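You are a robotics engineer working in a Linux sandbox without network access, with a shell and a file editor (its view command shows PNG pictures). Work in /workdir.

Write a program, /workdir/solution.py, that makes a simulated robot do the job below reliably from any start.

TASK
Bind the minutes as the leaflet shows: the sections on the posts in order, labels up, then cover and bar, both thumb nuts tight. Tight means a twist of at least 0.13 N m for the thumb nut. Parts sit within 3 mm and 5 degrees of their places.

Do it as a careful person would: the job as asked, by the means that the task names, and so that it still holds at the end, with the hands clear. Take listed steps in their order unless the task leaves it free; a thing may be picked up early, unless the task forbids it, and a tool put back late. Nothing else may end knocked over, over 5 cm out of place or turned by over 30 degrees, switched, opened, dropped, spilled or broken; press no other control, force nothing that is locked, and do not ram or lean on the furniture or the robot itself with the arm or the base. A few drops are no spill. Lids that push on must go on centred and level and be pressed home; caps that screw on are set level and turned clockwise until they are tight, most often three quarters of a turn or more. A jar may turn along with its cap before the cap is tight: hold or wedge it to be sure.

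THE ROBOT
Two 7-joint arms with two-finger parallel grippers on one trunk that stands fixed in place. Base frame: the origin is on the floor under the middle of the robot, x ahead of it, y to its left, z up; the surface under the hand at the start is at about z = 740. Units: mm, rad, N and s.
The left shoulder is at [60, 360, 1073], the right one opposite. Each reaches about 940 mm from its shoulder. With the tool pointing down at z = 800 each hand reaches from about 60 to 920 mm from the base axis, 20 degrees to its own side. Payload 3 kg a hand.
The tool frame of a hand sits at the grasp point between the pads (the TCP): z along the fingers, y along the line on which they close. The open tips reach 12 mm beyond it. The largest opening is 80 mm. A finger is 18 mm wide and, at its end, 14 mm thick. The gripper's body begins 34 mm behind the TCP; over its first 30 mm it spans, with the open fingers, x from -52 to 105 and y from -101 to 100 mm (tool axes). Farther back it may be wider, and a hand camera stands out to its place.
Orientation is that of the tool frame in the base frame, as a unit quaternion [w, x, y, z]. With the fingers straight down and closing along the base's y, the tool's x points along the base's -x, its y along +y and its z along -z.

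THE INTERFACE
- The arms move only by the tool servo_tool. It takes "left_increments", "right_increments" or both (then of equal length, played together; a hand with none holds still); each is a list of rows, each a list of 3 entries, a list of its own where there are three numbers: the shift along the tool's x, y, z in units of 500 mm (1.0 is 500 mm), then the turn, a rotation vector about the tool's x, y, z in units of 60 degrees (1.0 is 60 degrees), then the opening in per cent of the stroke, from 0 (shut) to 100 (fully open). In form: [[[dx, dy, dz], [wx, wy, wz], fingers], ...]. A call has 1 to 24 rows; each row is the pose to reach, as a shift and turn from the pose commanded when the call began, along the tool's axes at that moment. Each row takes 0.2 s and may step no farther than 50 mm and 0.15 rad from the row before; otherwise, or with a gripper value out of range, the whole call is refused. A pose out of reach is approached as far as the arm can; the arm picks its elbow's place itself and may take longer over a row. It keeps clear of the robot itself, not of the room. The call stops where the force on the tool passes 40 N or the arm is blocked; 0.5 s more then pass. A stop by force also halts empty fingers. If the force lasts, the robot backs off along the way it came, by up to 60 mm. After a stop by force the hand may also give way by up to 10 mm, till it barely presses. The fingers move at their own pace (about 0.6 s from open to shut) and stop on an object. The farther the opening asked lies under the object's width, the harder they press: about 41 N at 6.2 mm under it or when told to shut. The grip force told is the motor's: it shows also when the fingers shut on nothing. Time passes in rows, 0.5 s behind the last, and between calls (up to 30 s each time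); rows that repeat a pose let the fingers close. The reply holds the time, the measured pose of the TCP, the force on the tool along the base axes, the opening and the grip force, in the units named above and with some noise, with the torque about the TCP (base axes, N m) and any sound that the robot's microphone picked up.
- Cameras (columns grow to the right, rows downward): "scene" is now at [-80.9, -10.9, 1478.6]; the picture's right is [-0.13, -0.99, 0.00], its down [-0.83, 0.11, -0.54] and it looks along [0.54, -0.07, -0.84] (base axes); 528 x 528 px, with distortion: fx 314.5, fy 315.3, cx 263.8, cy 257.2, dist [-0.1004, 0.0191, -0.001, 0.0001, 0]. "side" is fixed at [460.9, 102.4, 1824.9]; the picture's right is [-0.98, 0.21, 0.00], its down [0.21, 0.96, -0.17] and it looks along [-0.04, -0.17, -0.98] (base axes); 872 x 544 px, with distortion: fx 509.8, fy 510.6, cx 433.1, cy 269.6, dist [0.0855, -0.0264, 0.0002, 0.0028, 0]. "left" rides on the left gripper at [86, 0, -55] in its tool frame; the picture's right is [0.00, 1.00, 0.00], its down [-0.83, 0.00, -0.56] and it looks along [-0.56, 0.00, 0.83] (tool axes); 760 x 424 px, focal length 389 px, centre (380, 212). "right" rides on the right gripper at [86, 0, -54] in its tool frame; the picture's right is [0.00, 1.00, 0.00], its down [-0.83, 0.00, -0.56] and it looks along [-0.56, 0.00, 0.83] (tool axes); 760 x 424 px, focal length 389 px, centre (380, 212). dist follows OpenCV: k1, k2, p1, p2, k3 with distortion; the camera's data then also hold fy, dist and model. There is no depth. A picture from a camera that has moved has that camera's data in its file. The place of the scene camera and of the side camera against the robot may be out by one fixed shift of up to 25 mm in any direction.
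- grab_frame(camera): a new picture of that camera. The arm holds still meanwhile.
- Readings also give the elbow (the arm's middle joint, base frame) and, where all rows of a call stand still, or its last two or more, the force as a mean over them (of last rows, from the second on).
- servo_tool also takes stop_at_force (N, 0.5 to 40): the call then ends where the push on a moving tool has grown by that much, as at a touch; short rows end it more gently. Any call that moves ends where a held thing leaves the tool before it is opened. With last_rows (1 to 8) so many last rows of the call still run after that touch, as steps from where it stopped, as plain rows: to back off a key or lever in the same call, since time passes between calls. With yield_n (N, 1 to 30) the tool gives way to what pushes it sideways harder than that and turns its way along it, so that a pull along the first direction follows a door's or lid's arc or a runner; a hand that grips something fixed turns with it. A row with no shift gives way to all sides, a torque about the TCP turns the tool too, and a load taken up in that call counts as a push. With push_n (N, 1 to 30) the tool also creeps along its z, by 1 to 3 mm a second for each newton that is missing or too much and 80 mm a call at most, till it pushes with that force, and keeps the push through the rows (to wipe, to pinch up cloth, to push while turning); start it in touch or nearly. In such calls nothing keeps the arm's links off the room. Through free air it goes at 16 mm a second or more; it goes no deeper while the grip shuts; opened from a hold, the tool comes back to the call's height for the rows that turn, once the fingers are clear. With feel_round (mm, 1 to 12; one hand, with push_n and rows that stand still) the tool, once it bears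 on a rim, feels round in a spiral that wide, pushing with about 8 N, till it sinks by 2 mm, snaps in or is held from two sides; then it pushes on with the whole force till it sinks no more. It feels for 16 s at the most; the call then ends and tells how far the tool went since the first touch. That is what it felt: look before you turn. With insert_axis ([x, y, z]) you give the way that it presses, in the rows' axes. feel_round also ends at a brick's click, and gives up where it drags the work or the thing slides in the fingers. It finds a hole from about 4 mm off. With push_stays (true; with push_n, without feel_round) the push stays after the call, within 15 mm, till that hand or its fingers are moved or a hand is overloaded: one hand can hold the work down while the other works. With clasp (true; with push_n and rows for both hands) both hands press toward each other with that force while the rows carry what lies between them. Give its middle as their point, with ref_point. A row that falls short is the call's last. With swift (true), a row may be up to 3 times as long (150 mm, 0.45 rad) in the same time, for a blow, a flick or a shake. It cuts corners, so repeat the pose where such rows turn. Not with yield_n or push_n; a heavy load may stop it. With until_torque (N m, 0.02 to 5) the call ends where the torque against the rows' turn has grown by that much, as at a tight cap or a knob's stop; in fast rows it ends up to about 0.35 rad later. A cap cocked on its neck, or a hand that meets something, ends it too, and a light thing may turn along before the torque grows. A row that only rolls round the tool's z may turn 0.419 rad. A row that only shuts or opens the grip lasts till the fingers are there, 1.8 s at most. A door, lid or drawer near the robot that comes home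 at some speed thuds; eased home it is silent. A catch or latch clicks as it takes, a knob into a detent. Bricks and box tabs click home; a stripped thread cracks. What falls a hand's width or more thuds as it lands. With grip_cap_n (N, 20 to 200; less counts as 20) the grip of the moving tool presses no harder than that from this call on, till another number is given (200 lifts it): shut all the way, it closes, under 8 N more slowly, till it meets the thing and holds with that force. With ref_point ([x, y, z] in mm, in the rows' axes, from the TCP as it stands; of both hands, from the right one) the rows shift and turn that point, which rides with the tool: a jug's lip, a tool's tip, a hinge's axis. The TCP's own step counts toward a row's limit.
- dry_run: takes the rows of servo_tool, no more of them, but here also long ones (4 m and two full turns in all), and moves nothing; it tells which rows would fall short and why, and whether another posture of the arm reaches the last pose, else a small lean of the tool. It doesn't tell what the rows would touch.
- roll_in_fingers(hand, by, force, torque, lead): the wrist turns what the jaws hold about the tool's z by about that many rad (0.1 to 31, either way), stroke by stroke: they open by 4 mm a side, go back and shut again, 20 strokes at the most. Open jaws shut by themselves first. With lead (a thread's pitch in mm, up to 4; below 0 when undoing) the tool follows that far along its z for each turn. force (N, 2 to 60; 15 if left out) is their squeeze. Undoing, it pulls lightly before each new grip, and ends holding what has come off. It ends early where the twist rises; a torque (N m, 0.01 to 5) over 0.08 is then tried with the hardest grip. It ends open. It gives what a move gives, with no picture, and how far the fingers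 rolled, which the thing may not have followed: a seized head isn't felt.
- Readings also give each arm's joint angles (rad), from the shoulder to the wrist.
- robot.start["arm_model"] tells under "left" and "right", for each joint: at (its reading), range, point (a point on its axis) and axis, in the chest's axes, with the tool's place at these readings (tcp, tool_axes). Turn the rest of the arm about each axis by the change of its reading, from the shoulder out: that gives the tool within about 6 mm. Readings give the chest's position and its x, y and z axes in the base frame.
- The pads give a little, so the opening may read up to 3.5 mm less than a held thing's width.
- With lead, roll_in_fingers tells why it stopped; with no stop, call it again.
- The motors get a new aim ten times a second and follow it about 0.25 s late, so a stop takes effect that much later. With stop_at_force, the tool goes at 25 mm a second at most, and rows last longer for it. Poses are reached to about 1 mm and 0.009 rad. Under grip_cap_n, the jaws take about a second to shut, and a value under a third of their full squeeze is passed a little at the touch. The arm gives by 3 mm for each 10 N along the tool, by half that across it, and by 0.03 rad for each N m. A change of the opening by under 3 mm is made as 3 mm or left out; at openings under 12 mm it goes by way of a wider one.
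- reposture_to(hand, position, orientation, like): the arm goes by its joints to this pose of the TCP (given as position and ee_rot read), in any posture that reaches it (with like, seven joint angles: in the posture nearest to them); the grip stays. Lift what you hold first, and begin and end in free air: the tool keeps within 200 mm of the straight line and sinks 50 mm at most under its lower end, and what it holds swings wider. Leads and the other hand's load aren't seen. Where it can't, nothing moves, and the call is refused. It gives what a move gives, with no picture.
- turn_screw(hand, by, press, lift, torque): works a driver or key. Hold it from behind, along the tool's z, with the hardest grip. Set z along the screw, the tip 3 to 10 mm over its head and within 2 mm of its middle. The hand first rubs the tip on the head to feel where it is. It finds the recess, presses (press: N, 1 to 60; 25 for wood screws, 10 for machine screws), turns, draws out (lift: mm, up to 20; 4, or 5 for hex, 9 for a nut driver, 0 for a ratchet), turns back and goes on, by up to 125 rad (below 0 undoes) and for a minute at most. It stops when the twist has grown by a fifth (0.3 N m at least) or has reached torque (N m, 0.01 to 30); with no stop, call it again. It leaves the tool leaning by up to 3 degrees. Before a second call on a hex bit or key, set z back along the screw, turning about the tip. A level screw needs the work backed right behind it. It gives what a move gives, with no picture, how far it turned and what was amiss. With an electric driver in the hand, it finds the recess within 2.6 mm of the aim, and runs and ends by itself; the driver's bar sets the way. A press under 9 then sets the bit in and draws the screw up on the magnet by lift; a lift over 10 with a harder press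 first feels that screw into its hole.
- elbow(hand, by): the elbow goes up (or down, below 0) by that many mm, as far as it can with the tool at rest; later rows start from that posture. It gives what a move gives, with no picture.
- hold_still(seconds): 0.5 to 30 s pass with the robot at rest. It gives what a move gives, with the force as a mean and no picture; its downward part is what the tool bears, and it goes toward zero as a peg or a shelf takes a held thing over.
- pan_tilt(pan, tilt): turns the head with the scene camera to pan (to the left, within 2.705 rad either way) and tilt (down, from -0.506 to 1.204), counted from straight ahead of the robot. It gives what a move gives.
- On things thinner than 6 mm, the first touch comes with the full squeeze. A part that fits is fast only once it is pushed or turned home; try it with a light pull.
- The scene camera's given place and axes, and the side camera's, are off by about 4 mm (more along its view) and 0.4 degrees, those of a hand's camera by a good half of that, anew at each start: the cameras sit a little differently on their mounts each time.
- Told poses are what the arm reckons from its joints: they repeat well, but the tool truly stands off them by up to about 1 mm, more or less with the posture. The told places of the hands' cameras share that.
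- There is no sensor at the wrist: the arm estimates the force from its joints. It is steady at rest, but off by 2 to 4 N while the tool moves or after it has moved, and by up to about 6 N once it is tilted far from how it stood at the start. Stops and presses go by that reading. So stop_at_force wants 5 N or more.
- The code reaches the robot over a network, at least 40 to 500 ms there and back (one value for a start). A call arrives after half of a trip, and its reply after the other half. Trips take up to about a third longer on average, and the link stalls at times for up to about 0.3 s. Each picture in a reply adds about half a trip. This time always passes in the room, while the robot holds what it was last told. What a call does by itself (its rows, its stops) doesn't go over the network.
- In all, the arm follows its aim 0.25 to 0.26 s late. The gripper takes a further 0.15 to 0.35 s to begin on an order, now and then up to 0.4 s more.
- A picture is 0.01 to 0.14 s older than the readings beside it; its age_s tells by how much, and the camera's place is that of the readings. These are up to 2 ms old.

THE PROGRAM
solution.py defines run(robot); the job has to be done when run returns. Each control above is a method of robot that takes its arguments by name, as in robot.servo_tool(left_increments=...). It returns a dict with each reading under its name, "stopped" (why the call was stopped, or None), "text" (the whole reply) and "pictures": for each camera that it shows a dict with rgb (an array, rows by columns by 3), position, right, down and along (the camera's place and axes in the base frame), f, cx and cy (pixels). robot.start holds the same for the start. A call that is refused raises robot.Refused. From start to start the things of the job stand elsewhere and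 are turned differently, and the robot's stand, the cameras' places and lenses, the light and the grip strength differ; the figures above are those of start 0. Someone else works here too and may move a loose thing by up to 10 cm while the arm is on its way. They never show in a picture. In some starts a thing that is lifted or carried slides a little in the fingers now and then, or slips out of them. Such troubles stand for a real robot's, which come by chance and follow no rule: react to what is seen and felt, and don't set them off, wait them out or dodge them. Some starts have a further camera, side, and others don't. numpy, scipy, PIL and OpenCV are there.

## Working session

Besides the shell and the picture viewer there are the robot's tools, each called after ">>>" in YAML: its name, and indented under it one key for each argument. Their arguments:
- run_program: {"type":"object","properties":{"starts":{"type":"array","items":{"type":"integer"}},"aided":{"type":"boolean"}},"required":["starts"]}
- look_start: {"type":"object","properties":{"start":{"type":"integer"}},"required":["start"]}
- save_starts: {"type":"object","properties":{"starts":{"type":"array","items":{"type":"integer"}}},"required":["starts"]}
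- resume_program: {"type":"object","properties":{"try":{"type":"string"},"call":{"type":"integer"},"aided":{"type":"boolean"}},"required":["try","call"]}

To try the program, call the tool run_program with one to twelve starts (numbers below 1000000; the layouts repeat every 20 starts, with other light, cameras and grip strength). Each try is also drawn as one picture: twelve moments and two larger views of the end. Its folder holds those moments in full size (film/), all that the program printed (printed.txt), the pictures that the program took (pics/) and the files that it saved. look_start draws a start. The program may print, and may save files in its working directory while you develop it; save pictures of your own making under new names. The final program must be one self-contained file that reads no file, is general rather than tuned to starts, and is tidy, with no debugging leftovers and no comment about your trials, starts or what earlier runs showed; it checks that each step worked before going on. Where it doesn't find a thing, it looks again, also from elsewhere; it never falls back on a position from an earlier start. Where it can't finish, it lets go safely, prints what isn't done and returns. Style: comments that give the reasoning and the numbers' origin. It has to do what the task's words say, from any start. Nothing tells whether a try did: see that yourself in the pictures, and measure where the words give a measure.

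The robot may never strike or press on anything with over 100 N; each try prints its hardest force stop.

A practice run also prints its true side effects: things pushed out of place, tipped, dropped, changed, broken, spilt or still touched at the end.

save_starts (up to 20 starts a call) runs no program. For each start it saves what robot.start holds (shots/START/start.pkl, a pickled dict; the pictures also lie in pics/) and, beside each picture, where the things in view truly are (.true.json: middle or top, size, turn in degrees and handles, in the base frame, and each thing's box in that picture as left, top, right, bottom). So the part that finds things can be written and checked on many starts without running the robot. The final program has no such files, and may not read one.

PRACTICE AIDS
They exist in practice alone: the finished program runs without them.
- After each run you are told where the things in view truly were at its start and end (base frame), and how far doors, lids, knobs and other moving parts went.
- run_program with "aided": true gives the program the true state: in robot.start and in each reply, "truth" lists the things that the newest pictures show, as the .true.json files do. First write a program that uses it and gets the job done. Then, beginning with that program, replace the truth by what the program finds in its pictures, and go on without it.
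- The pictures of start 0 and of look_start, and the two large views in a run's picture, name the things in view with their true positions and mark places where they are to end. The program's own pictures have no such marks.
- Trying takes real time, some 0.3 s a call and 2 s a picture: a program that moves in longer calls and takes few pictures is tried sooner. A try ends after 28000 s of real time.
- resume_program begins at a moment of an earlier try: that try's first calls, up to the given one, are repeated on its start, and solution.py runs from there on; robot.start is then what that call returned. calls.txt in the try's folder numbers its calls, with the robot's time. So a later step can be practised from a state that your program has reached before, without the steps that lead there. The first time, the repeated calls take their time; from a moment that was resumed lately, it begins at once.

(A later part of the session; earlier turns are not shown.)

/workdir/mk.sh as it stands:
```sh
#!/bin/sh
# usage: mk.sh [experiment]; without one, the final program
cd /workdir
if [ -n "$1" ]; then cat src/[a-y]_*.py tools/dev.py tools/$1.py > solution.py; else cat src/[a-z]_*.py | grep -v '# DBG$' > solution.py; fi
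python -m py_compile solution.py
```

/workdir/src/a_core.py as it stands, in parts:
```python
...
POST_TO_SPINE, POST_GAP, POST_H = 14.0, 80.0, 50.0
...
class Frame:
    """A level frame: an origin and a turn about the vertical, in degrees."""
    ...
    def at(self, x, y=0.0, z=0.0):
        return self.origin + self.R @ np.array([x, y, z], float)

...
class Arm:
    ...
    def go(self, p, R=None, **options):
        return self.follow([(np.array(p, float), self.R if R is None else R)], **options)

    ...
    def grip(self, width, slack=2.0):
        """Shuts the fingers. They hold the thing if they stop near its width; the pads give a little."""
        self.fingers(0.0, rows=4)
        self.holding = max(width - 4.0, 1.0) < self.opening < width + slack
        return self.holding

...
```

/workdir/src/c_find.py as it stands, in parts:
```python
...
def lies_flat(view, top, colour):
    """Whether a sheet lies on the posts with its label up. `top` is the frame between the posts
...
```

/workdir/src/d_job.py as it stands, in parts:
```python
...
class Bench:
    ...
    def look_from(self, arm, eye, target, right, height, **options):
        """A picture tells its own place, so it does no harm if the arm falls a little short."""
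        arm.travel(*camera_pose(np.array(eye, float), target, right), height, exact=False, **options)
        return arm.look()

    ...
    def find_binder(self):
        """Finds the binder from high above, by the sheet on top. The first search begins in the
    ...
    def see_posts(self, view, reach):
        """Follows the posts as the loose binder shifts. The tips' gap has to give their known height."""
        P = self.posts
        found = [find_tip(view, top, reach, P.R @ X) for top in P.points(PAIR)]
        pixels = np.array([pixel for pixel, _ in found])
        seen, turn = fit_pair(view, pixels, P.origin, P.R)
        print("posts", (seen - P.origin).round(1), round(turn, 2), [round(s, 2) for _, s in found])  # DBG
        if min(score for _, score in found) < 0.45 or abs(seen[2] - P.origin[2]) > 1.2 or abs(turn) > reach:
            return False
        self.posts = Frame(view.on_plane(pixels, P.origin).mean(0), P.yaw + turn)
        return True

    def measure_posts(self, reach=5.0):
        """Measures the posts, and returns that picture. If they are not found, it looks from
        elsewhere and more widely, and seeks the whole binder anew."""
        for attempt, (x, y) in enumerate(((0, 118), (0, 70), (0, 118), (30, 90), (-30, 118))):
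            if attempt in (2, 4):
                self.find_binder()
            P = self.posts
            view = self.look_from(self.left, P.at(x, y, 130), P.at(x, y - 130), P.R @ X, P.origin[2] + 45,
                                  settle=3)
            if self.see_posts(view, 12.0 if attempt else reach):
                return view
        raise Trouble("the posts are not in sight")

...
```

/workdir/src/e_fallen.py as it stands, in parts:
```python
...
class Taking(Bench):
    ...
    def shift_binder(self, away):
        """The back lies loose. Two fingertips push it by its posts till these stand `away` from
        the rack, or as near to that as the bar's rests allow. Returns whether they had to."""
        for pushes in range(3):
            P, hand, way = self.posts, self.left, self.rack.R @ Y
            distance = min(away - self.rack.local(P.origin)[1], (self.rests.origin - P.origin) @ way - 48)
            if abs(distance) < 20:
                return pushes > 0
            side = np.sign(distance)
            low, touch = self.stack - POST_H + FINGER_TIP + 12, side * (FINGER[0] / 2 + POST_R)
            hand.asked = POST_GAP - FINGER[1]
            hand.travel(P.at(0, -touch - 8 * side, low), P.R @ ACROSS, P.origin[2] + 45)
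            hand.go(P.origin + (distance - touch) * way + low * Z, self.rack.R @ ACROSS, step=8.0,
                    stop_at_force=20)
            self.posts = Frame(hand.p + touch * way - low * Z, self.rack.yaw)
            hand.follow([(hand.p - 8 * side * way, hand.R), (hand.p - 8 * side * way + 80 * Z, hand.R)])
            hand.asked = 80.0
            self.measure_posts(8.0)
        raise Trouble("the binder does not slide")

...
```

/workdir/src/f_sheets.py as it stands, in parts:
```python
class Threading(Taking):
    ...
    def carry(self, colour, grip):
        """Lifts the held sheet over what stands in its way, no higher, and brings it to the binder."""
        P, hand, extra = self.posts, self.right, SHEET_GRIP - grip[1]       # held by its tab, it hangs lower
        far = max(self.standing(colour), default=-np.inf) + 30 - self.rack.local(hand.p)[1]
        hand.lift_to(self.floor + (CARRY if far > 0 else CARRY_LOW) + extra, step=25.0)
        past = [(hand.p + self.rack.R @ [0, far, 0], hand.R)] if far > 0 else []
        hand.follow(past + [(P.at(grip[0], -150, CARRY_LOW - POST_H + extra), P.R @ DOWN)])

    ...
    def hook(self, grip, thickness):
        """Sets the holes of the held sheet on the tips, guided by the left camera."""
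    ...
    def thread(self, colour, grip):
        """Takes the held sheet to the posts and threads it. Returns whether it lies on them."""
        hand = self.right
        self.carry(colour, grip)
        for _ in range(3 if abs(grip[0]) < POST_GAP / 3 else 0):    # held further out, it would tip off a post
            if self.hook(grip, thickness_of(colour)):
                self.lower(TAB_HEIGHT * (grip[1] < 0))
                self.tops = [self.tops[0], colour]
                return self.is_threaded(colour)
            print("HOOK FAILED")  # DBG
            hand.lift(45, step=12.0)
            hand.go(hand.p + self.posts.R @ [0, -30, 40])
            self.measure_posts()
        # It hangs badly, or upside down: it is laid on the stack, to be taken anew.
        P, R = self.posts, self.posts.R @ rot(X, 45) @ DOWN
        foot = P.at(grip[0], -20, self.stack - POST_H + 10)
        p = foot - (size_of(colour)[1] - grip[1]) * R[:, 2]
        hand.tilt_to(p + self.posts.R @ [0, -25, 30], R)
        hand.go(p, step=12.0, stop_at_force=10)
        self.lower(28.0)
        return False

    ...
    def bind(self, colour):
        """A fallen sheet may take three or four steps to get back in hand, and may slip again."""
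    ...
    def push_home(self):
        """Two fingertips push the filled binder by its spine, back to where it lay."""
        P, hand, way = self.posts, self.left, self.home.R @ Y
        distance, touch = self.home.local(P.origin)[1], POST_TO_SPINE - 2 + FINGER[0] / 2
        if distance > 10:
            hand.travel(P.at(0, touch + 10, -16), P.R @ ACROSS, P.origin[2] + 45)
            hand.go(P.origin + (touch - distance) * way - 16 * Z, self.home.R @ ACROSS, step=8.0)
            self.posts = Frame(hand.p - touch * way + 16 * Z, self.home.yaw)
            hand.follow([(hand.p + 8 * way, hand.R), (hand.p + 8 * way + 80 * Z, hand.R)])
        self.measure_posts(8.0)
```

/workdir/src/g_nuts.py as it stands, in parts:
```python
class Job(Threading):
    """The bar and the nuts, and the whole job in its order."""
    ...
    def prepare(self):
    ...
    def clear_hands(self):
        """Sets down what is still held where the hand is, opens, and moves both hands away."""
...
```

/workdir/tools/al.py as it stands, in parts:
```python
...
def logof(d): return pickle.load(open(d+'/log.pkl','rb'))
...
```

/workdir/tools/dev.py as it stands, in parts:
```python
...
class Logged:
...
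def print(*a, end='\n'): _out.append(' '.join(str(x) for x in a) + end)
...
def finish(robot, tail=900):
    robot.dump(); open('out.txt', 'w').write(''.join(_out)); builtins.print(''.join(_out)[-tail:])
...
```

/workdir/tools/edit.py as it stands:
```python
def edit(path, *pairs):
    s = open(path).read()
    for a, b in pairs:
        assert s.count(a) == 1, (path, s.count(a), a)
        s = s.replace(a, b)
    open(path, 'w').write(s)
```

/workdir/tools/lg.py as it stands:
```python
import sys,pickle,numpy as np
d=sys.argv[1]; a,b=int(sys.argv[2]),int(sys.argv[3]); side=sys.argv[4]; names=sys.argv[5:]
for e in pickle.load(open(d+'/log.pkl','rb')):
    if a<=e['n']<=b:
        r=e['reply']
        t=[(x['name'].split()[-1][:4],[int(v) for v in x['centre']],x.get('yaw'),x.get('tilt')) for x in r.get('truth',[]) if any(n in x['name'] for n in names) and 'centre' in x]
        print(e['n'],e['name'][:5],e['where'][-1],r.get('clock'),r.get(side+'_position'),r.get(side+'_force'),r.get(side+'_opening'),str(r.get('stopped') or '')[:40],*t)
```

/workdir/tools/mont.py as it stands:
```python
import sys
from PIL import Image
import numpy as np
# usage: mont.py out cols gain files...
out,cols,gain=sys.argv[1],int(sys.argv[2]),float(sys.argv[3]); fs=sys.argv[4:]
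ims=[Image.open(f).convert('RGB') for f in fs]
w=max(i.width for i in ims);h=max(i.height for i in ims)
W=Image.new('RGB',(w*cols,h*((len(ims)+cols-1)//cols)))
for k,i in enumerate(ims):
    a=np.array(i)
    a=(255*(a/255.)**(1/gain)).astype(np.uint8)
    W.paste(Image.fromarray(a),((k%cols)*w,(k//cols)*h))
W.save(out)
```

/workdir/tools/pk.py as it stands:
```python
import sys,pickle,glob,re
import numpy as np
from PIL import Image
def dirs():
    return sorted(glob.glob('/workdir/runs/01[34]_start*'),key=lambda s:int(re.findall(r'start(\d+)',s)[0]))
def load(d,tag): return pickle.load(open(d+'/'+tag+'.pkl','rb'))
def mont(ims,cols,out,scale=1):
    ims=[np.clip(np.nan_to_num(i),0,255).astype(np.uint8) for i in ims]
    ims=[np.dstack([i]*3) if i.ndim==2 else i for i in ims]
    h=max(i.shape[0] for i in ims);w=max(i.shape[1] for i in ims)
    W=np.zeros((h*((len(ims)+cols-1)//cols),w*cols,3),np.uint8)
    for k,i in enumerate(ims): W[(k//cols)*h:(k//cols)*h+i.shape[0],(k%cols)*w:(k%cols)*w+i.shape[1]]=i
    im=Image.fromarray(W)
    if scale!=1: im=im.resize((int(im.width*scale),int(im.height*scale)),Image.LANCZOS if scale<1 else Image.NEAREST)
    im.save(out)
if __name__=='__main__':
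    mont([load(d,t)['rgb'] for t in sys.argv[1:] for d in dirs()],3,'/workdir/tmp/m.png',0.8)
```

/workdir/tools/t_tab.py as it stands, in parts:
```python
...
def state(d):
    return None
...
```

```bash
cd /workdir && python tools/lg.py runs/086_start448 286 315 left; echo; python tools/lg.py runs/086_start447 150 216 left; python tools/mont.py tmp/m.png 3 1 runs/086_start448/pics/34[37]_left.png runs/086_start448/pics/35*_left.png runs/086_start448/pics/360_left.png; ls runs/086_start448/pics/*left.png | tail -14
```

```text
286 grab_ look_from None None None None 
287 servo look_close 512.9 [643.3, 84.1, 847.1] [-1.1, 0.7, -0.7] 80.0 
288 grab_ look_close None None None None 
289 servo look_close 515.4 [638.8, 210.1, 813.3] [-1.5, 0.8, -2.4] 33.8 
290 grab_ look_close None None None None 
291 servo pick_bar 516.8 [618.4, 209.9, 783.0] [-0.9, -0.2, -2.8] 33.8 
292 servo pick_bar 518.7 [618.0, 209.9, 767.8] [-2.1, -0.9, -0.8] 33.8 
293 servo grip 520.6 [618.0, 210.0, 767.7] [-2.0, -0.9, -0.7] 18.7 
294 servo lift_to 522.2 [617.6, 209.3, 837.7] [0.2, -0.3, -1.6] 18.7 
295 servo lay_bar 523.9 [622.9, 83.5, 824.2] [0.8, 1.0, -0.3] 18.7 
296 servo sink_on_posts 525.7 [623.0, 84.3, 806.5] [0.1, 0.8, -0.5] 18.7 
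297 servo sink_on_posts 528.2 [623.2, 84.1, 798.9] [-0.2, 1.3, -1.5] 18.7 
298 servo release 529.8 [623.1, 84.1, 798.9] [-0.2, 1.2, -1.1] 35.7 
299 servo lay_bar 530.9 [622.8, 84.3, 849.1] [-0.4, 1.5, -1.5] 35.7 
300 servo look_from 535.2 [622.5, 107.1, 889.2] [0.6, 2.2, -1.1] 80.0 
301 grab_ look_from None None None None 
302 servo look_from 537.5 [623.1, 58.8, 889.3] [-1.2, 1.5, -1.4] 80.0 
303 grab_ look_from None None None None 
304 servo park 539.2 [623.1, 58.8, 889.3] [-1.2, 1.6, -1.5] 80.0 
305 servo look_from 544.1 [582.5, 23.2, 1143.3] [0.4, -1.0, -1.2] 80.0 
306 grab_ look_from None None None None 
307 servo look_from 548.5 [624.4, 107.2, 889.3] [-0.3, 0.7, 0.5] 80.0 
308 grab_ look_from None None None None 
309 servo look_from 550.9 [654.3, 79.2, 888.8] [-1.0, 1.6, 1.4] 80.0 
310 grab_ look_from None None None None 
311 servo park 552.5 [654.3, 79.2, 888.8] [-1.0, 1.6, 1.5] 80.0 
312 servo look_from 557.4 [583.6, 22.6, 1143.3] [0.1, -0.6, -1.2] 80.0 
313 grab_ look_from None None None None 
314 servo look_from 561.8 [594.2, 107.2, 889.5] [-2.3, 1.5, 0.9] 80.0 
315 grab_ look_from None None None None 

150 grab_ look_from None None None None 
151 servo pinch 264.8 [624.6, 136.1, 890.9] [-0.7, 0.5, 0.9] 79.5 
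152 servo pinch 267.4 [624.6, 136.1, 890.9] [-0.9, 0.9, 0.9] 79.5 
153 servo grip 269.2 [624.6, 136.1, 890.9] [-0.9, 1.0, 0.8] 79.5 
154 servo lift_to 270.7 [624.6, 136.0, 890.8] [-1.6, -0.4, 0.6] 79.5 
155 servo carry 272.5 [624.4, 136.0, 891.0] [-1.1, 0.0, 1.7] 79.5 stopped in row 5 (right hand): the held 
156 hold_ save 273.7 [624.6, 135.9, 890.9] [-1.2, -0.3, 1.2] 79.5 
157 servo release 275.4 [624.6, 136.1, 890.9] [-1.3, -0.3, 1.3] 79.5 
158 servo park 280.2 [419.3, 432.8, 1118.4] [-1.5, 0.8, -0.6] 79.5 
159 servo look_from 283.1 [419.3, 432.6, 1118.5] [-0.3, 0.8, -0.5] 79.5 
160 grab_ look_from None None None None 
161 servo look_from 285.6 [419.2, 432.6, 1118.5] [-0.8, 2.2, 0.7] 79.5 
162 grab_ look_from None None None None 
163 servo look_from 288.2 [419.3, 433.0, 1118.4] [-1.1, 1.3, -0.2] 79.5 
164 grab_ look_from None None None None 
165 servo park 290.9 [419.1, 432.9, 1118.5] [-0.3, 1.1, 1.0] 79.5 
166 servo look_from 295.1 [603.0, 19.4, 962.6] [-0.5, 2.2, -0.6] 79.5 
167 grab_ look_from None None None None 
168 servo look_from 300.3 [594.5, -11.4, 1094.7] [-1.7, 0.6, -0.5] 79.5 
169 grab_ look_from None None None None 
170 servo look_from 302.7 [593.8, -117.5, 1093.3] [-0.1, 0.3, 0.6] 79.5 
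171 servo look_from 303.6 [592.8, -119.0, 1092.4] [-0.7, -1.1, -0.2] 79.5 
172 grab_ look_from None None None None 
173 servo mend 310.7 [625.6, 137.9, 891.2] [-0.3, -0.1, 0.6] 79.5 
174 grab_ mend None None None None 
175 servo drag 314.2 [623.0, 8.8, 801.1] [-0.9, 1.2, 0.8] 79.5 
176 servo drag 316.0 [623.5, 9.1, 790.5] [-1.1, 0.8, 2.9] 79.5 stopped in row 5 (left hand): the force 
177 servo drag 318.7 [620.3, -37.8, 789.8] [-2.2, 2.4, 4.8] 79.5 
178 servo drag 320.0 [619.7, -37.7, 858.0] [0.7, -0.7, 1.9] 79.5 
179 servo release 321.3 [619.7, -37.9, 857.7] [0.7, -0.7, 1.3] 79.5 
180 servo park 326.4 [421.1, 432.9, 1119.4] [-0.5, -0.5, -0.8] 79.5 
181 servo look_from 329.9 [420.8, 432.6, 1119.5] [-0.5, 0.0, 0.9] 79.5 
182 grab_ look_from None None None None 
183 servo look_from 332.4 [420.9, 432.5, 1119.4] [0.3, -0.4, 0.0] 79.5 
184 grab_ look_from None None None None 
185 servo look_from 335.1 [420.9, 432.5, 1119.3] [-1.3, -1.2, 0.9] 79.5 
186 grab_ look_from None None None None 
187 servo park 338.0 [420.9, 432.5, 1119.4] [-2.8, 0.6, 0.5] 79.5 
188 servo look_from 342.1 [604.5, 20.5, 962.9] [-2.4, 1.6, -0.2] 79.5 
189 grab_ look_from None None None None 
190 servo look_from 347.3 [596.6, -11.2, 1093.8] [0.4, 0.6, 0.0] 79.5 
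191 grab_ look_from None None None None 
192 servo look_from 349.5 [596.0, -113.2, 1092.2] [-1.7, -0.1, 2.5] 79.5 
193 servo look_from 350.7 [595.8, -113.7, 1092.1] [-1.6, -0.4, 2.2] 79.5 
194 grab_ look_from None None None None 
195 servo mend 357.4 [623.0, 138.0, 892.7] [-0.7, 0.8, 1.0] 79.5 
196 grab_ mend None None None None 
197 servo shift_binder 360.3 [623.3, 135.1, 797.7] [-1.6, 1.4, 0.3] 65.9 
198 servo shift_binder 364.0 [624.4, 63.5, 798.1] [-0.4, 6.5, 2.7] 65.9 
199 servo shift_binder 366.1 [623.2, 68.5, 876.5] [-0.6, -0.4, 0.9] 65.9 
200 servo look_from 368.2 [624.7, 74.8, 893.8] [-1.0, -0.7, 1.2] 79.5 
201 grab_ look_from None None None None 
202 servo look_from 370.7 [624.4, 26.9, 893.8] [0.0, 1.6, -0.2] 79.5 
203 grab_ look_from None None None None 
204 servo park 372.5 [624.4, 26.9, 893.7] [0.0, 1.5, -0.2] 79.5 
205 servo look_from 377.4 [582.5, -7.6, 1145.8] [-2.2, -0.4, -0.6] 79.5 
206 grab_ look_from None None None None 
207 servo look_from 379.7 [582.0, -77.1, 1145.5] [-0.8, -1.4, 0.6] 79.5 
208 servo look_from 380.7 [580.5, -78.5, 1145.1] [-0.5, -1.6, 0.5] 79.5 
209 grab_ look_from None None None None 
210 servo look_from 382.2 [582.6, -76.9, 1144.4] [0.1, -0.7, 0.2] 79.5 
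211 servo look_from 383.3 [584.0, -75.2, 1143.4] [-1.1, -1.0, -0.7] 79.5 
212 grab_ look_from None None None None 
213 servo look_from 385.9 [482.5, -27.9, 1146.1] [1.0, -0.3, -1.0] 79.5 
214 grab_ look_from None None None None 
215 servo look_from 388.5 [582.2, 132.6, 1145.8] [-1.1, -0.4, 1.3] 79.5 
216 grab_ look_from None None None None 
runs/086_start448/pics/313_left.png
runs/086_start448/pics/315_left.png
runs/086_start448/pics/317_left.png
runs/086_start448/pics/323_left.png
runs/086_start448/pics/329_left.png
runs/086_start448/pics/331_left.png
runs/086_start448/pics/333_left.png
runs/086_start448/pics/345_left.png
runs/086_start448/pics/347_left.png
runs/086_start448/pics/350_left.png
runs/086_start448/pics/353_left.png
runs/086_start448/pics/355_left.png
runs/086_start448/pics/358_left.png
runs/086_start448/pics/360_left.png
```

View /workdir/runs/086_start447/film.png

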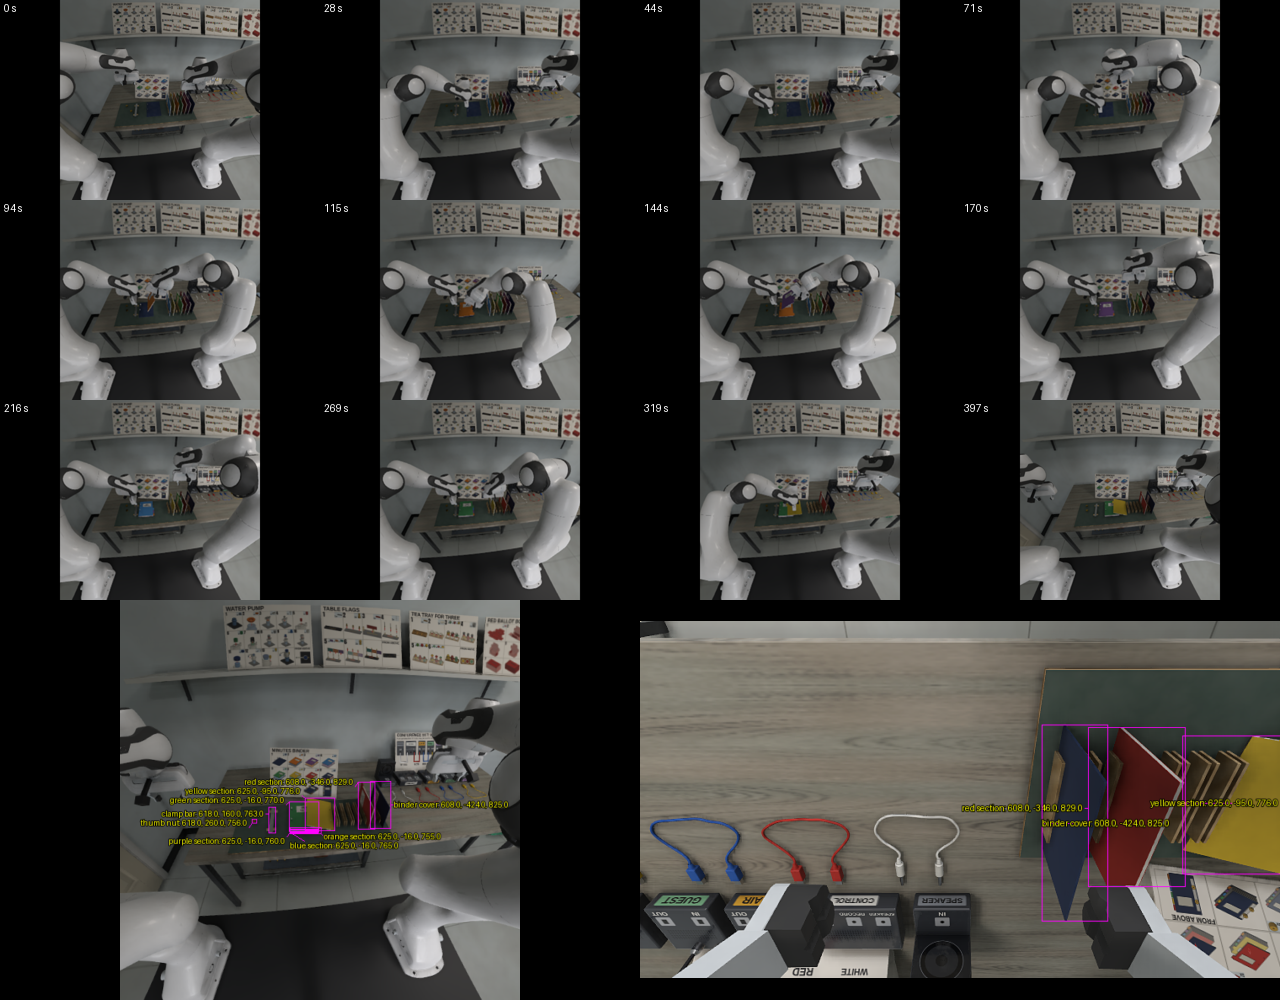

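```bash
cd /workdir && cat tools/al.py; python - <<'E'
import glob,os
for d in ('086_start447','086_start448'):
    print(d,[os.path.basename(f)[:3] for f in sorted(glob.glob(f'runs/{d}/pics/*left.png'))][-22:])
E
python tools/mont.py tmp/m.png 2 1 runs/086_start448/pics/{345,347,353,355}_left.png runs/086_start447/pics/{228,234,239,241}_left.png
```

```text
import sys,glob; sys.path.insert(0,'/workdir/tools')
from pk import *
for _f in sorted(glob.glob('/workdir/src/[a-y]_*.py')): exec(compile(open(_f).read(),_f,'exec'))
np.set_printoptions(precision=2,suppress=True,linewidth=200)
import json
from PIL import Image
def lp(f,mount=np.zeros(6)):
    f=f.replace('.png',''); j=json.load(open(f+'.json')); j['rgb']=np.array(Image.open(f+'.png').convert('RGB')); return View(j,mount)
def overlay(v,uv,pts,half=(20,25),k=6):
    u,w=np.round(uv).astype(int)
    im=cv2.resize(np.pad(v.rgb,((80,80),(80,80),(0,0)))[w+80-half[1]:w+80+half[1],u+80-half[0]:u+80+half[0]],None,fx=k,fy=k,interpolation=cv2.INTER_NEAREST)
    for q in pts: cv2.circle(im,tuple(np.round((q-[u-half[0],w-half[1]]+.5)*k).astype(int).tolist()),1,(0,255,255),-1)
    return im
def tipline(v,top,uv):
    body=np.vstack([circle(top,POST_TOP_R),circle(top-POST_CHAMFER*Z,POST_R),circle(top-8*Z,POST_R)])
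    return outline(v,body,40)[0]+uv-v.project(top)
import pickle,os
def logof(d): return pickle.load(open(d+'/log.pkl','rb'))
def grabs(d):
    """(log entry, png file) for each grab_frame; matched by camera position order"""
    L=[e for e in logof(d) if e['name']=='grab_frame']
    fs=sorted((f for f in glob.glob(d+'/pics/*.png') if not os.path.basename(f).startswith('000')),key=lambda f:int(os.path.basename(f).split('_')[0]))
    fs=fs[len(fs)-len(L):]
    return list(zip(L,fs))
def truth(e,name): return [t for t in e['reply'].get('truth',[]) if name in t['name']]
086_start447 ['148', '150', '166', '168', '171', '178', '180', '201', '203', '207', '209', '226', '228', '231', '234', '239', '241', '245', '248', '251', '253', '255']
086_start448 ['264', '269', '271', '286', '288', '291', '296', '298', '313', '315', '317', '323', '329', '331', '333', '345', '347', '350', '353', '355', '358', '360']
```

View /workdir/tmp/m.png

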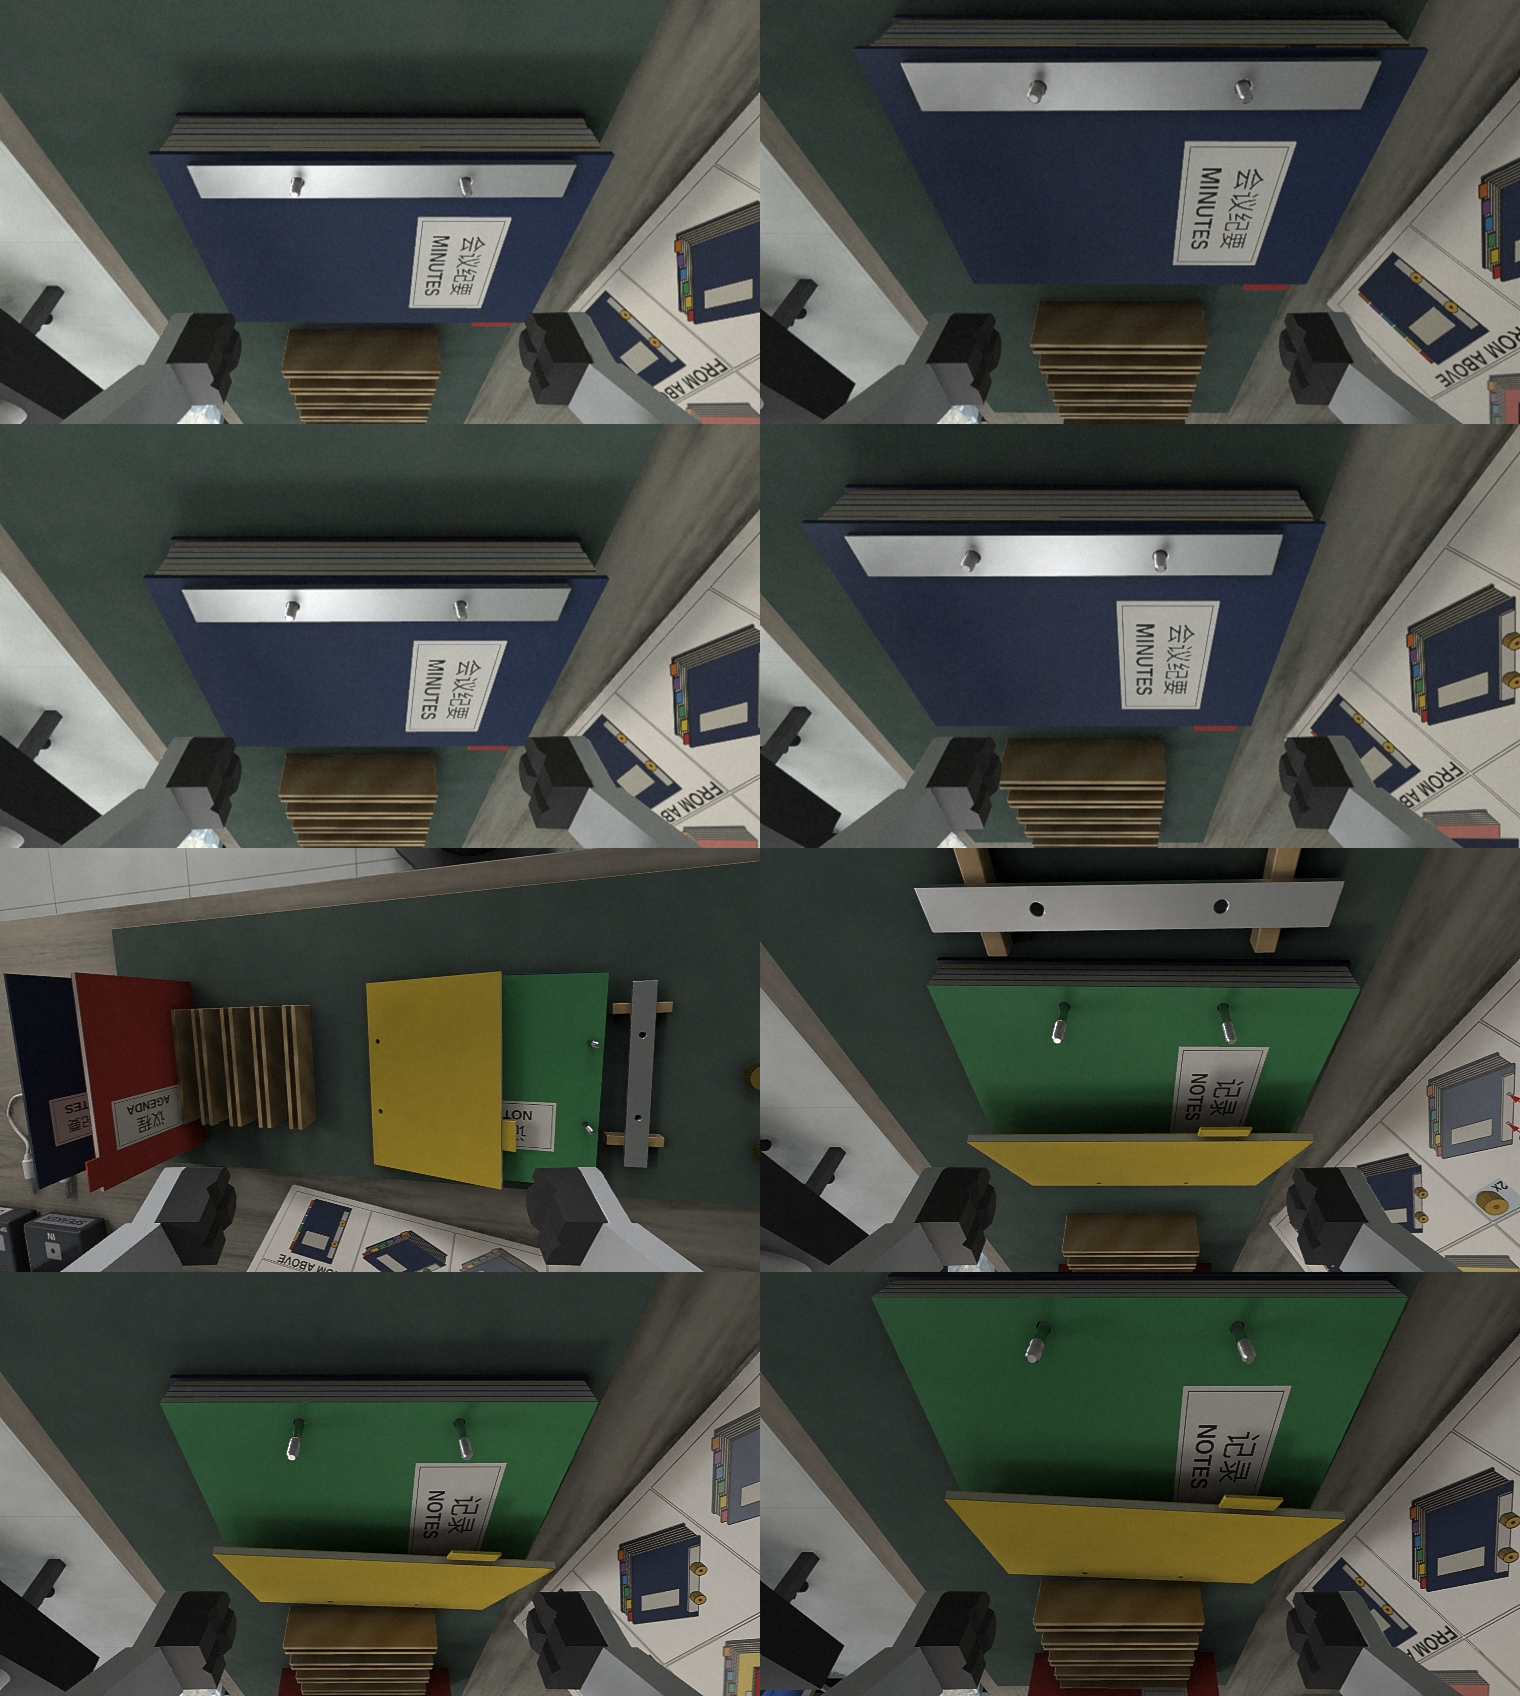

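```bash
cd /workdir && for d in runs/08[3-6]_*; do echo -n "$(basename $d) mends=$(grep -c 'label up' $d/out.txt) "; grep -E '^(sunk|felt)' $d/out.txt | sed -E 's/\] \[.*/]/' | tr '\n' ' '; echo; done | awk '{$1=$1};1'; python - <<'E'
import sys; sys.path.insert(0,'tools')
from al import *
L=logof('runs/086_start447')
for n in (176,177,198): print(L[n-1]['reply']['text'][:900]); print('--')
E
```

```text
083_start401 mends=0 sunk [-0.23 -0.06 -4.49] sunk [ 0.11 0.69 -4.79] sunk [ 0.14 0.18 -4.5 ]
083_start405 mends=0
083_start409 mends=1 sunk [-0.19 -0.42 -5.68] sunk [-0.62 -0.56 -2.48] sunk [-0.22 -0.06 -4.58]
083_start410 mends=0 sunk [ 0.03 -0.87 -4.4 ] sunk [-0.6 -0.44 -4.5 ] sunk [-0.33 0.27 -4.8 ]
083_start413 mends=1 sunk [-0.05 0.03 -4. ] sunk [-0.04 0.06 -4.6 ] sunk [-0.05 -0.06 -4.6 ]
083_start414 mends=0 sunk [-0.07 -0.19 -3.81] sunk [-0.46 0.55 -4.31] sunk [-0.39 0.75 -4.11]
083_start416 mends=0 sunk [ 0.24 0.56 -4.42] sunk [-0.21 1.01 -4.82] sunk [-0.1 0.08 -4.52]
083_start417 mends=1 sunk [-0.22 -0.27 -4.7 ] sunk [-0.23 0.12 -4.7 ] sunk [ 0.38 0.58 -4.8 ]
083_start418 mends=0 sunk [ 0.8 -0.18 -4.62] sunk [ 0.58 -0.11 -1.92] felt [-0.92 0.29 -6.42] uch: [-1.7, 0.7, -4.7] sunk [ 0.25 -0.77 -0.4 ] felt [-0.55 0.93 -5.6 ] ent since the first touch: [-0.8, 1.6, -5.0]
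083_start419 mends=6 sunk [ 0.06 0.83 -4.82] sunk [-0.25 0.5 -4.72] sunk [ 0.12 0.46 -4.42]
083_start420 mends=0 sunk [ 0.13 0.07 -4.27] sunk [ 0.18 -0.33 -3.87] sunk [-0.27 -0.16 -4.57]
083_start421 mends=1 sunk [ 0.15 0.45 -4.3 ] sunk [-0.37 0.12 -4.9 ] sunk [-0.12 -0.31 -0.4 ] felt [-4.22 -3.81 -5.4 ] e the first touch: [-3.8, -3.2, -5.0]
084_start405 mends=2 sunk [-0.12 -0.25 -3.91] sunk [-0.31 0.85 -4.71] sunk [-0.09 0.32 -4.81]
084_start422 mends=12
084_start423 mends=0 sunk [-0.1 -0.17 -3.99] sunk [ 1.09 0.45 -4.89] sunk [ 0.44 -0.02 -4.29]
084_start424 mends=2 sunk [-0.84 0.04 -5.89] sunk [-1.72 0.21 -4.69] sunk [-0.78 -0.26 -4.79]
084_start425 mends=0 sunk [-0.25 0.02 -4.3 ] sunk [ 0.14 0.11 -4.5 ] sunk [-0.09 -0.14 -4.6 ]
084_start426 mends=0 sunk [ 0.34 -0.34 -4.29] sunk [ 0.78 0.33 -4.89] sunk [ 0.01 0.28 -4.29]
084_start427 mends=0 sunk [-0.5 -0.08 -4.9 ] sunk [ 0.18 -0.26 -4.6 ] sunk [-0.33 0.6 -5. ]
084_start428 mends=0 sunk [ 0.18 -0.67 -4.49] sunk [-0.39 -0.43 -4.69] sunk [ 0.01 -0.28 -1.79] felt [-6.29 1.12 -5.09]
084_start429 mends=0 sunk [-0.82 -0.31 -5.2 ] sunk [-0.91 -0.49 -4.6 ] sunk [-0.81 -0.1 -4.7 ]
084_start430 mends=0 sunk [-0.72 -0.34 -4.19] sunk [-0.2 -0.58 -4.09] sunk [-0.51 0.33 -4.39]
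084_start431 mends=0 sunk [ 0.72 0.15 -4.29] sunk [ 0.23 0.31 -4.59] sunk [ 0.09 0.42 -4.49]
084_start432 mends=0 sunk [ 0.26 -0.24 -4.09] sunk [ 0.01 -0.46 -4.39] sunk [-0.17 -0.08 -4.89]
085_start422 mends=5 sunk [-0.35 -0.57 -5.3 ] sunk [-0.05 -0.24 -4.7 ] sunk [-0.52 0.13 -4.9 ]
085_start428 mends=5 sunk [-0.82 -0.36 -4.19] sunk [-0.35 -0.62 -1.59] felt [-0.35 -0.52 -4.59]
085_start433 mends=0 sunk [ 0.1 0.42 -3.98] sunk [ 0.06 0.45 -4.58] sunk [-0.16 0.75 -4.58]
085_start434 mends=0 sunk [-0.02 -0.35 -4.09] sunk [ 0.18 0.24 -4.59] sunk [-0.04 -0.12 -4.69]
085_start435 mends=0 sunk [-0.06 -0.26 -4.61] sunk [-0.03 -0.11 -4.61] sunk [-0.01 -0.39 -4.51]
085_start436 mends=0 sunk [ 0.47 -0.09 -4.58] sunk [-0.14 0.11 -4.68] sunk [-0.78 0.5 -4.58]
085_start437 mends=0 sunk [ 0.37 -0.22 -4.49] sunk [ 0.13 0.03 -4.69] sunk [-0.04 -0.05 -4.49]
085_start438 mends=4 sunk [ 1.18 -0.57 -4.21] sunk [-0.1 0.04 -4.6 ] sunk [-0.58 -0.07 -4.7 ]
085_start439 mends=0 sunk [ 0.08 -0.06 -4.81] sunk [ 0.32 0.21 -4.71] sunk [ 0.26 0.05 -4.61]
085_start440 mends=0 sunk [-0.02 -0.49 -4.29] sunk [ 0.36 -0.3 -4.89] sunk [ 0.32 0.03 -4.49]
085_start441 mends=2 sunk [-0.22 -0.65 -3.9 ] sunk [ 0.05 -1.01 -4.6 ] sunk [-0.03 -0.5 -4.5 ]
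085_start442 mends=0 sunk [-0.32 0.33 -4.38] sunk [-0.15 0.35 -4.18] sunk [ 0.22 0.33 -4.48]
086_start428 mends=6 sunk [-0.13 -0.45 -4.49] sunk [-0.05 -0.69 -4.49] sunk [ 0.02 -0.38 -4.49]
086_start443 mends=0 sunk [-0.03 0.24 -4.7 ] sunk [ 0.01 0.25 -4.7 ] sunk [-0.18 0.54 -4.8 ]
086_start444 mends=0 sunk [ 0.35 0.11 -4.29] sunk [ 0.43 -0.18 -4.49] sunk [ 0.03 0.2 -4.49]
086_start445 mends=1 sunk [-0.62 -0.11 -4.7 ] sunk [-0.06 -0.11 -2.1 ] sunk [-0.27 -0.08 -4.7 ]
086_start446 mends=0 sunk [-0.02 0.57 -5.8 ] sunk [-0.26 0.47 -4.5 ] sunk [-0.15 0.01 -4. ]
086_start447 mends=2
086_start448 mends=2 sunk [ 0.11 0.49 -6.77]
086_start449 mends=0 sunk [-0.57 -0.03 -4.99] sunk [ 0.02 0.33 -4.69] sunk [-0.25 0.62 -4.49]
086_start450 mends=0 sunk [-0.4 0.33 -3.8 ] sunk [-0.6 0.93 -4.8 ] sunk [-0.07 -0.25 -0.8 ] felt [ 0.03 -0.35 -0.8 ] felt [ 2.73 1.55 -5.2 ]
086_start451 mends=1 sunk [-0.22 -0.25 -5.29] sunk [ 0.1 -0.37 -4.39] sunk [-0.34 -0.22 -4.49]
086_start452 mends=0 sunk [ 0.42 -0.14 -3.92] sunk [ 0.89 -0.42 -3.52] sunk [-0.24 0.07 -4.62]
086_start453 mends=0 sunk [-0.26 -0.31 -4.79] sunk [-0.22 -0.22 -4.29] sunk [ 0.12 0.17 -4.59]
clock: 316.0
left_position: [623.5, 9.1, 790.5]
left_ee_rot: [0.001, 0.718, 0.696, 0.001]
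left_force: [-1.1, 0.8, 2.9]
left_moment: [-0.06, -0.2, 0.2]
left_opening: 79.5
left_grasp_force: 0.1
left_joint angles: [0.155, 0.812, 0.443, 1.716, -0.49, 0.723, -0.75]
left_elbow: [331.9, 282.0, 1235.9]
right_position: [419.7, -566.9, 1120.0]
right_ee_rot: [-0.002, 0.0, 1.0, 0.001]
right_force: [-0.3, -0.3, -1.7]
right_moment: [0.06, -0.06, -0.02]
right_opening: 79.9
right_grasp_force: 0.0
right_joint angles: [-0.246, -0.452, -0.243, 2.389, -0.113, 1.197, -0.422]
right_elbow: [-9.1, -363.0, 1391.9]
left joints allow a turn about the tool's z of: [3.142, -3.665]
chest position: [-0.1, 0.0, 1072.9]
chest axes: [[1.0, 0.0, 0.0], [0.0, 1.0, 0.0], [0.0, 0.0, 1.0]]
head pan, tilt: [-0.119, 0.7]
stopped in row 5 (left hand): the force on the tool changed by as much as was asked; the commanded pose now l
--
clock: 318.7
left_position: [620.3, -37.8, 789.8]
left_ee_rot: [-0.001, 0.718, 0.696, 0.001]
left_force: [-2.2, 2.4, 4.8]
left_moment: [-0.1, -0.32, 0.16]
left_opening: 79.5
left_grasp_force: 0.0
left_joint angles: [0.241, 0.873, 0.442, 1.6, -0.487, 0.78, -0.709]
left_elbow: [333.2, 257.0, 1219.1]
right_position: [419.6, -566.8, 1120.0]
right_ee_rot: [-0.002, 0.0, 1.0, 0.0]
right_force: [0.0, -0.1, -1.6]
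right_moment: [-0.06, -0.04, -0.01]
right_opening: 79.9
right_grasp_force: 0.1
right_joint angles: [-0.246, -0.452, -0.243, 2.391, -0.113, 1.197, -0.422]
right_elbow: [-9.1, -363.0, 1391.9]
left joints allow a turn about the tool's z of: [3.142, -3.491]
chest position: [-0.2, 0.1, 1072.9]
chest axes: [[1.0, 0.0, 0.0001], [0.0, 1.0, -0.0001], [-0.0001, 0.0001, 1.0]]
head pan, tilt: [-0.119, 0.7]
--
clock: 364.0
left_position: [624.4, 63.5, 798.1]
left_ee_rot: [-0.003, 0.706, 0.708, 0.003]
left_force: [-0.4, 6.5, 2.7]
left_moment: [-0.04, -0.06, 0.13]
left_opening: 65.9
left_grasp_force: 0.0
left_joint angles: [0.279, 0.682, 0.213, 1.85, -0.241, 0.639, -0.929]
left_elbow: [307.0, 270.9, 1267.0]
right_position: [419.7, -566.1, 1119.9]
right_ee_rot: [-0.003, 0.001, 1.0, 0.002]
right_force: [-1.4, 0.1, -2.4]
right_moment: [0.09, -0.18, 0.09]
right_opening: 79.9
right_grasp_force: 0.1
right_joint angles: [-0.485, -0.436, -0.031, 2.389, -0.014, 1.194, -0.506]
right_elbow: [7.1, -335.1, 1394.0]
left joints allow a turn about the tool's z of: [3.142, -3.665]
chest position: [-0.2, 0.1, 1072.9]
chest axes: [[1.0, 0.0, 0.0001], [0.0, 1.0, -0.0001], [-0.0001, 0.0001, 1.0]]
head pan, tilt: [-0.119, 0.7]
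--
```

```bash
cd /workdir && python - <<'E'
import sys; sys.path.insert(0,'tools')
from edit import edit
edit('src/e_fallen.py',("""            self.posts = Frame(hand.p + touch * way - low * Z, self.rack.yaw)
""","""            self.posts = Frame([*(hand.p + touch * way)[:2], P.origin[2]], self.rack.yaw)
"""))
edit('src/f_sheets.py',("""            self.posts = Frame(hand.p - touch * way + 16 * Z, self.home.yaw)
""","""            self.posts = Frame([*(hand.p - touch * way)[:2], P.origin[2]], self.home.yaw)
"""))
edit('src/d_job.py',('''        """Follows the posts as the loose binder shifts. The tips' gap has to give their known height."""
        P = self.posts
''','''        """Follows the posts as the loose binder shifts. The tips' gap has to give their known height;
        less strictly once all sheets are on, as the bar's glare blurs a tip and a close look follows."""
        P, slack = self.posts, 1.2 if self.slots else 3.0
'''),("abs(seen[2] - P.origin[2]) > 1.2 or","abs(seen[2] - P.origin[2]) > slack or"),
('''        for attempt, (x, y) in enumerate(((0, 118), (0, 70), (0, 118), (30, 90), (-30, 118))):
            if attempt in (2, 4):
                self.find_binder()
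            P = self.posts
            view = self.look_from(self.left, P.at(x, y, 130), P.at(x, y - 130), P.R @ X, P.origin[2] + 45,
                                  settle=3)
''','''        for attempt, (x, y) in enumerate(((0, 118), (0, 70), (0, 118), (60, 90), (-60, 118), (-90, 50))):
            if attempt in (2, 4):
                with suppress(Trouble):                 # a fallen sheet may hide its outline
                    self.find_binder()
            P = self.posts
            view = self.look_from(self.left, P.at(x, y, 130), P.at(0, -12), P.R @ [y, -x, 0], P.origin[2] + 45,
                                  settle=3)
'''))
E
cat tools/mar.py | head -40
```

```text
# smallest margins per run
import sys,glob,re,numpy as np
for d in sorted(sum((glob.glob('/workdir/runs/'+a+'*') for a in sys.argv[1:]),[])):
    L=open(d+'/out.txt').read().split('\n'); nums=lambda l:[float(x) for x in re.findall(r'-?\d+\.\d*',l)]
    m=lambda k,f,g=min:g([f(nums(l)) for l in L if l.startswith(k+' ')] or [9])
    t='\n'.join(L)
    print(d[-3:],'posts %.2f'%m('posts',lambda v:min(v[-2:])),'holes %.2f'%m('holes',lambda v:v[7]),'edge %.2f'%m('edge',lambda v:v[-1]),'nut %.2f'%m('nut [',lambda v:v[-1]) if 0 else 'nut %.2f'%min([nums(l)[-1] for l in L if l.startswith('nut [')] or [9]),'tip %.2f'%m('tip',lambda v:v[-1]),'pair %.2f'%m('pair',lambda v:min(v[-2:])),'flat %.2f %.2f'%(m('flat',lambda v:v[2]),m('flat',lambda v:v[3])),
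      *[f'{k}:{t.count(k)}' for k in ('felt','blocked','righting','on post') if k in t], 'cal',t.count('calibration'),'tight',t.count('\ntight'))
```

```bash
cd /workdir && python - <<'E'
import sys; sys.path.insert(0,'tools')
from edit import edit
edit('src/f_sheets.py',('''        self.carry(colour, grip)
        for _ in range(3 if abs(grip[0]) < POST_GAP / 3 else 0):    # held further out, it would tip off a post
''','''        for _ in range(3 if abs(grip[0]) < POST_GAP / 3 else 0):    # held further out, it would tip off a post
            self.carry(colour, grip)
'''),('''            hand.go(hand.p + self.posts.R @ [0, -30, 40])
            self.measure_posts()
        # It hangs badly, or upside down: it is laid on the stack, to be taken anew.
''','''            self.carry(colour, grip)                                # back, out of the left hand's way
            self.measure_posts()
        # It hangs badly, or upside down: it is laid on the stack, to be taken anew.
        self.carry(colour, grip)
'''))
E
cat > tools/x11.py <<'E'
def run(robot):
    """Exercises the rare paths: failed hooks and every viewpoint of measure_posts."""
    robot = Logged(robot); job = Job(robot); hook, see = job.hook, job.see_posts; state = dict(h=0, deny=0)
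    def hook2(*a):
        ok = hook(*a); state['h'] += 1
        if state['h'] in (1, 3, 4, 5):
            state['deny'] = 5 if state['h'] in (1, 5) else 0
            return False
        return ok
    def see2(view, reach):
        P = job.posts; ok = see(view, reach)
        if state['deny']:
            print('denied', ok, 'flat', lies_flat(view, Frame(job.posts.at(0, 0, job.stack - POST_H), job.posts.yaw), job.tops[0]))
            state['deny'] -= 1; job.posts = P; return False
        return ok
    job.hook, job.see_posts = hook2, see2
    try:
        order = job.prepare()
        for c in order[:2]: print('---', c); job.bind(c)
        print('DONE')
    except Exception as e:
        print(f'FAILED at call {robot.n} ' + traceback.format_exc()[-400:])
    job.clear_hands(); finish(robot, 4500)
E
./mk.sh x11 && echo BUILT
```

```text
BUILT
```

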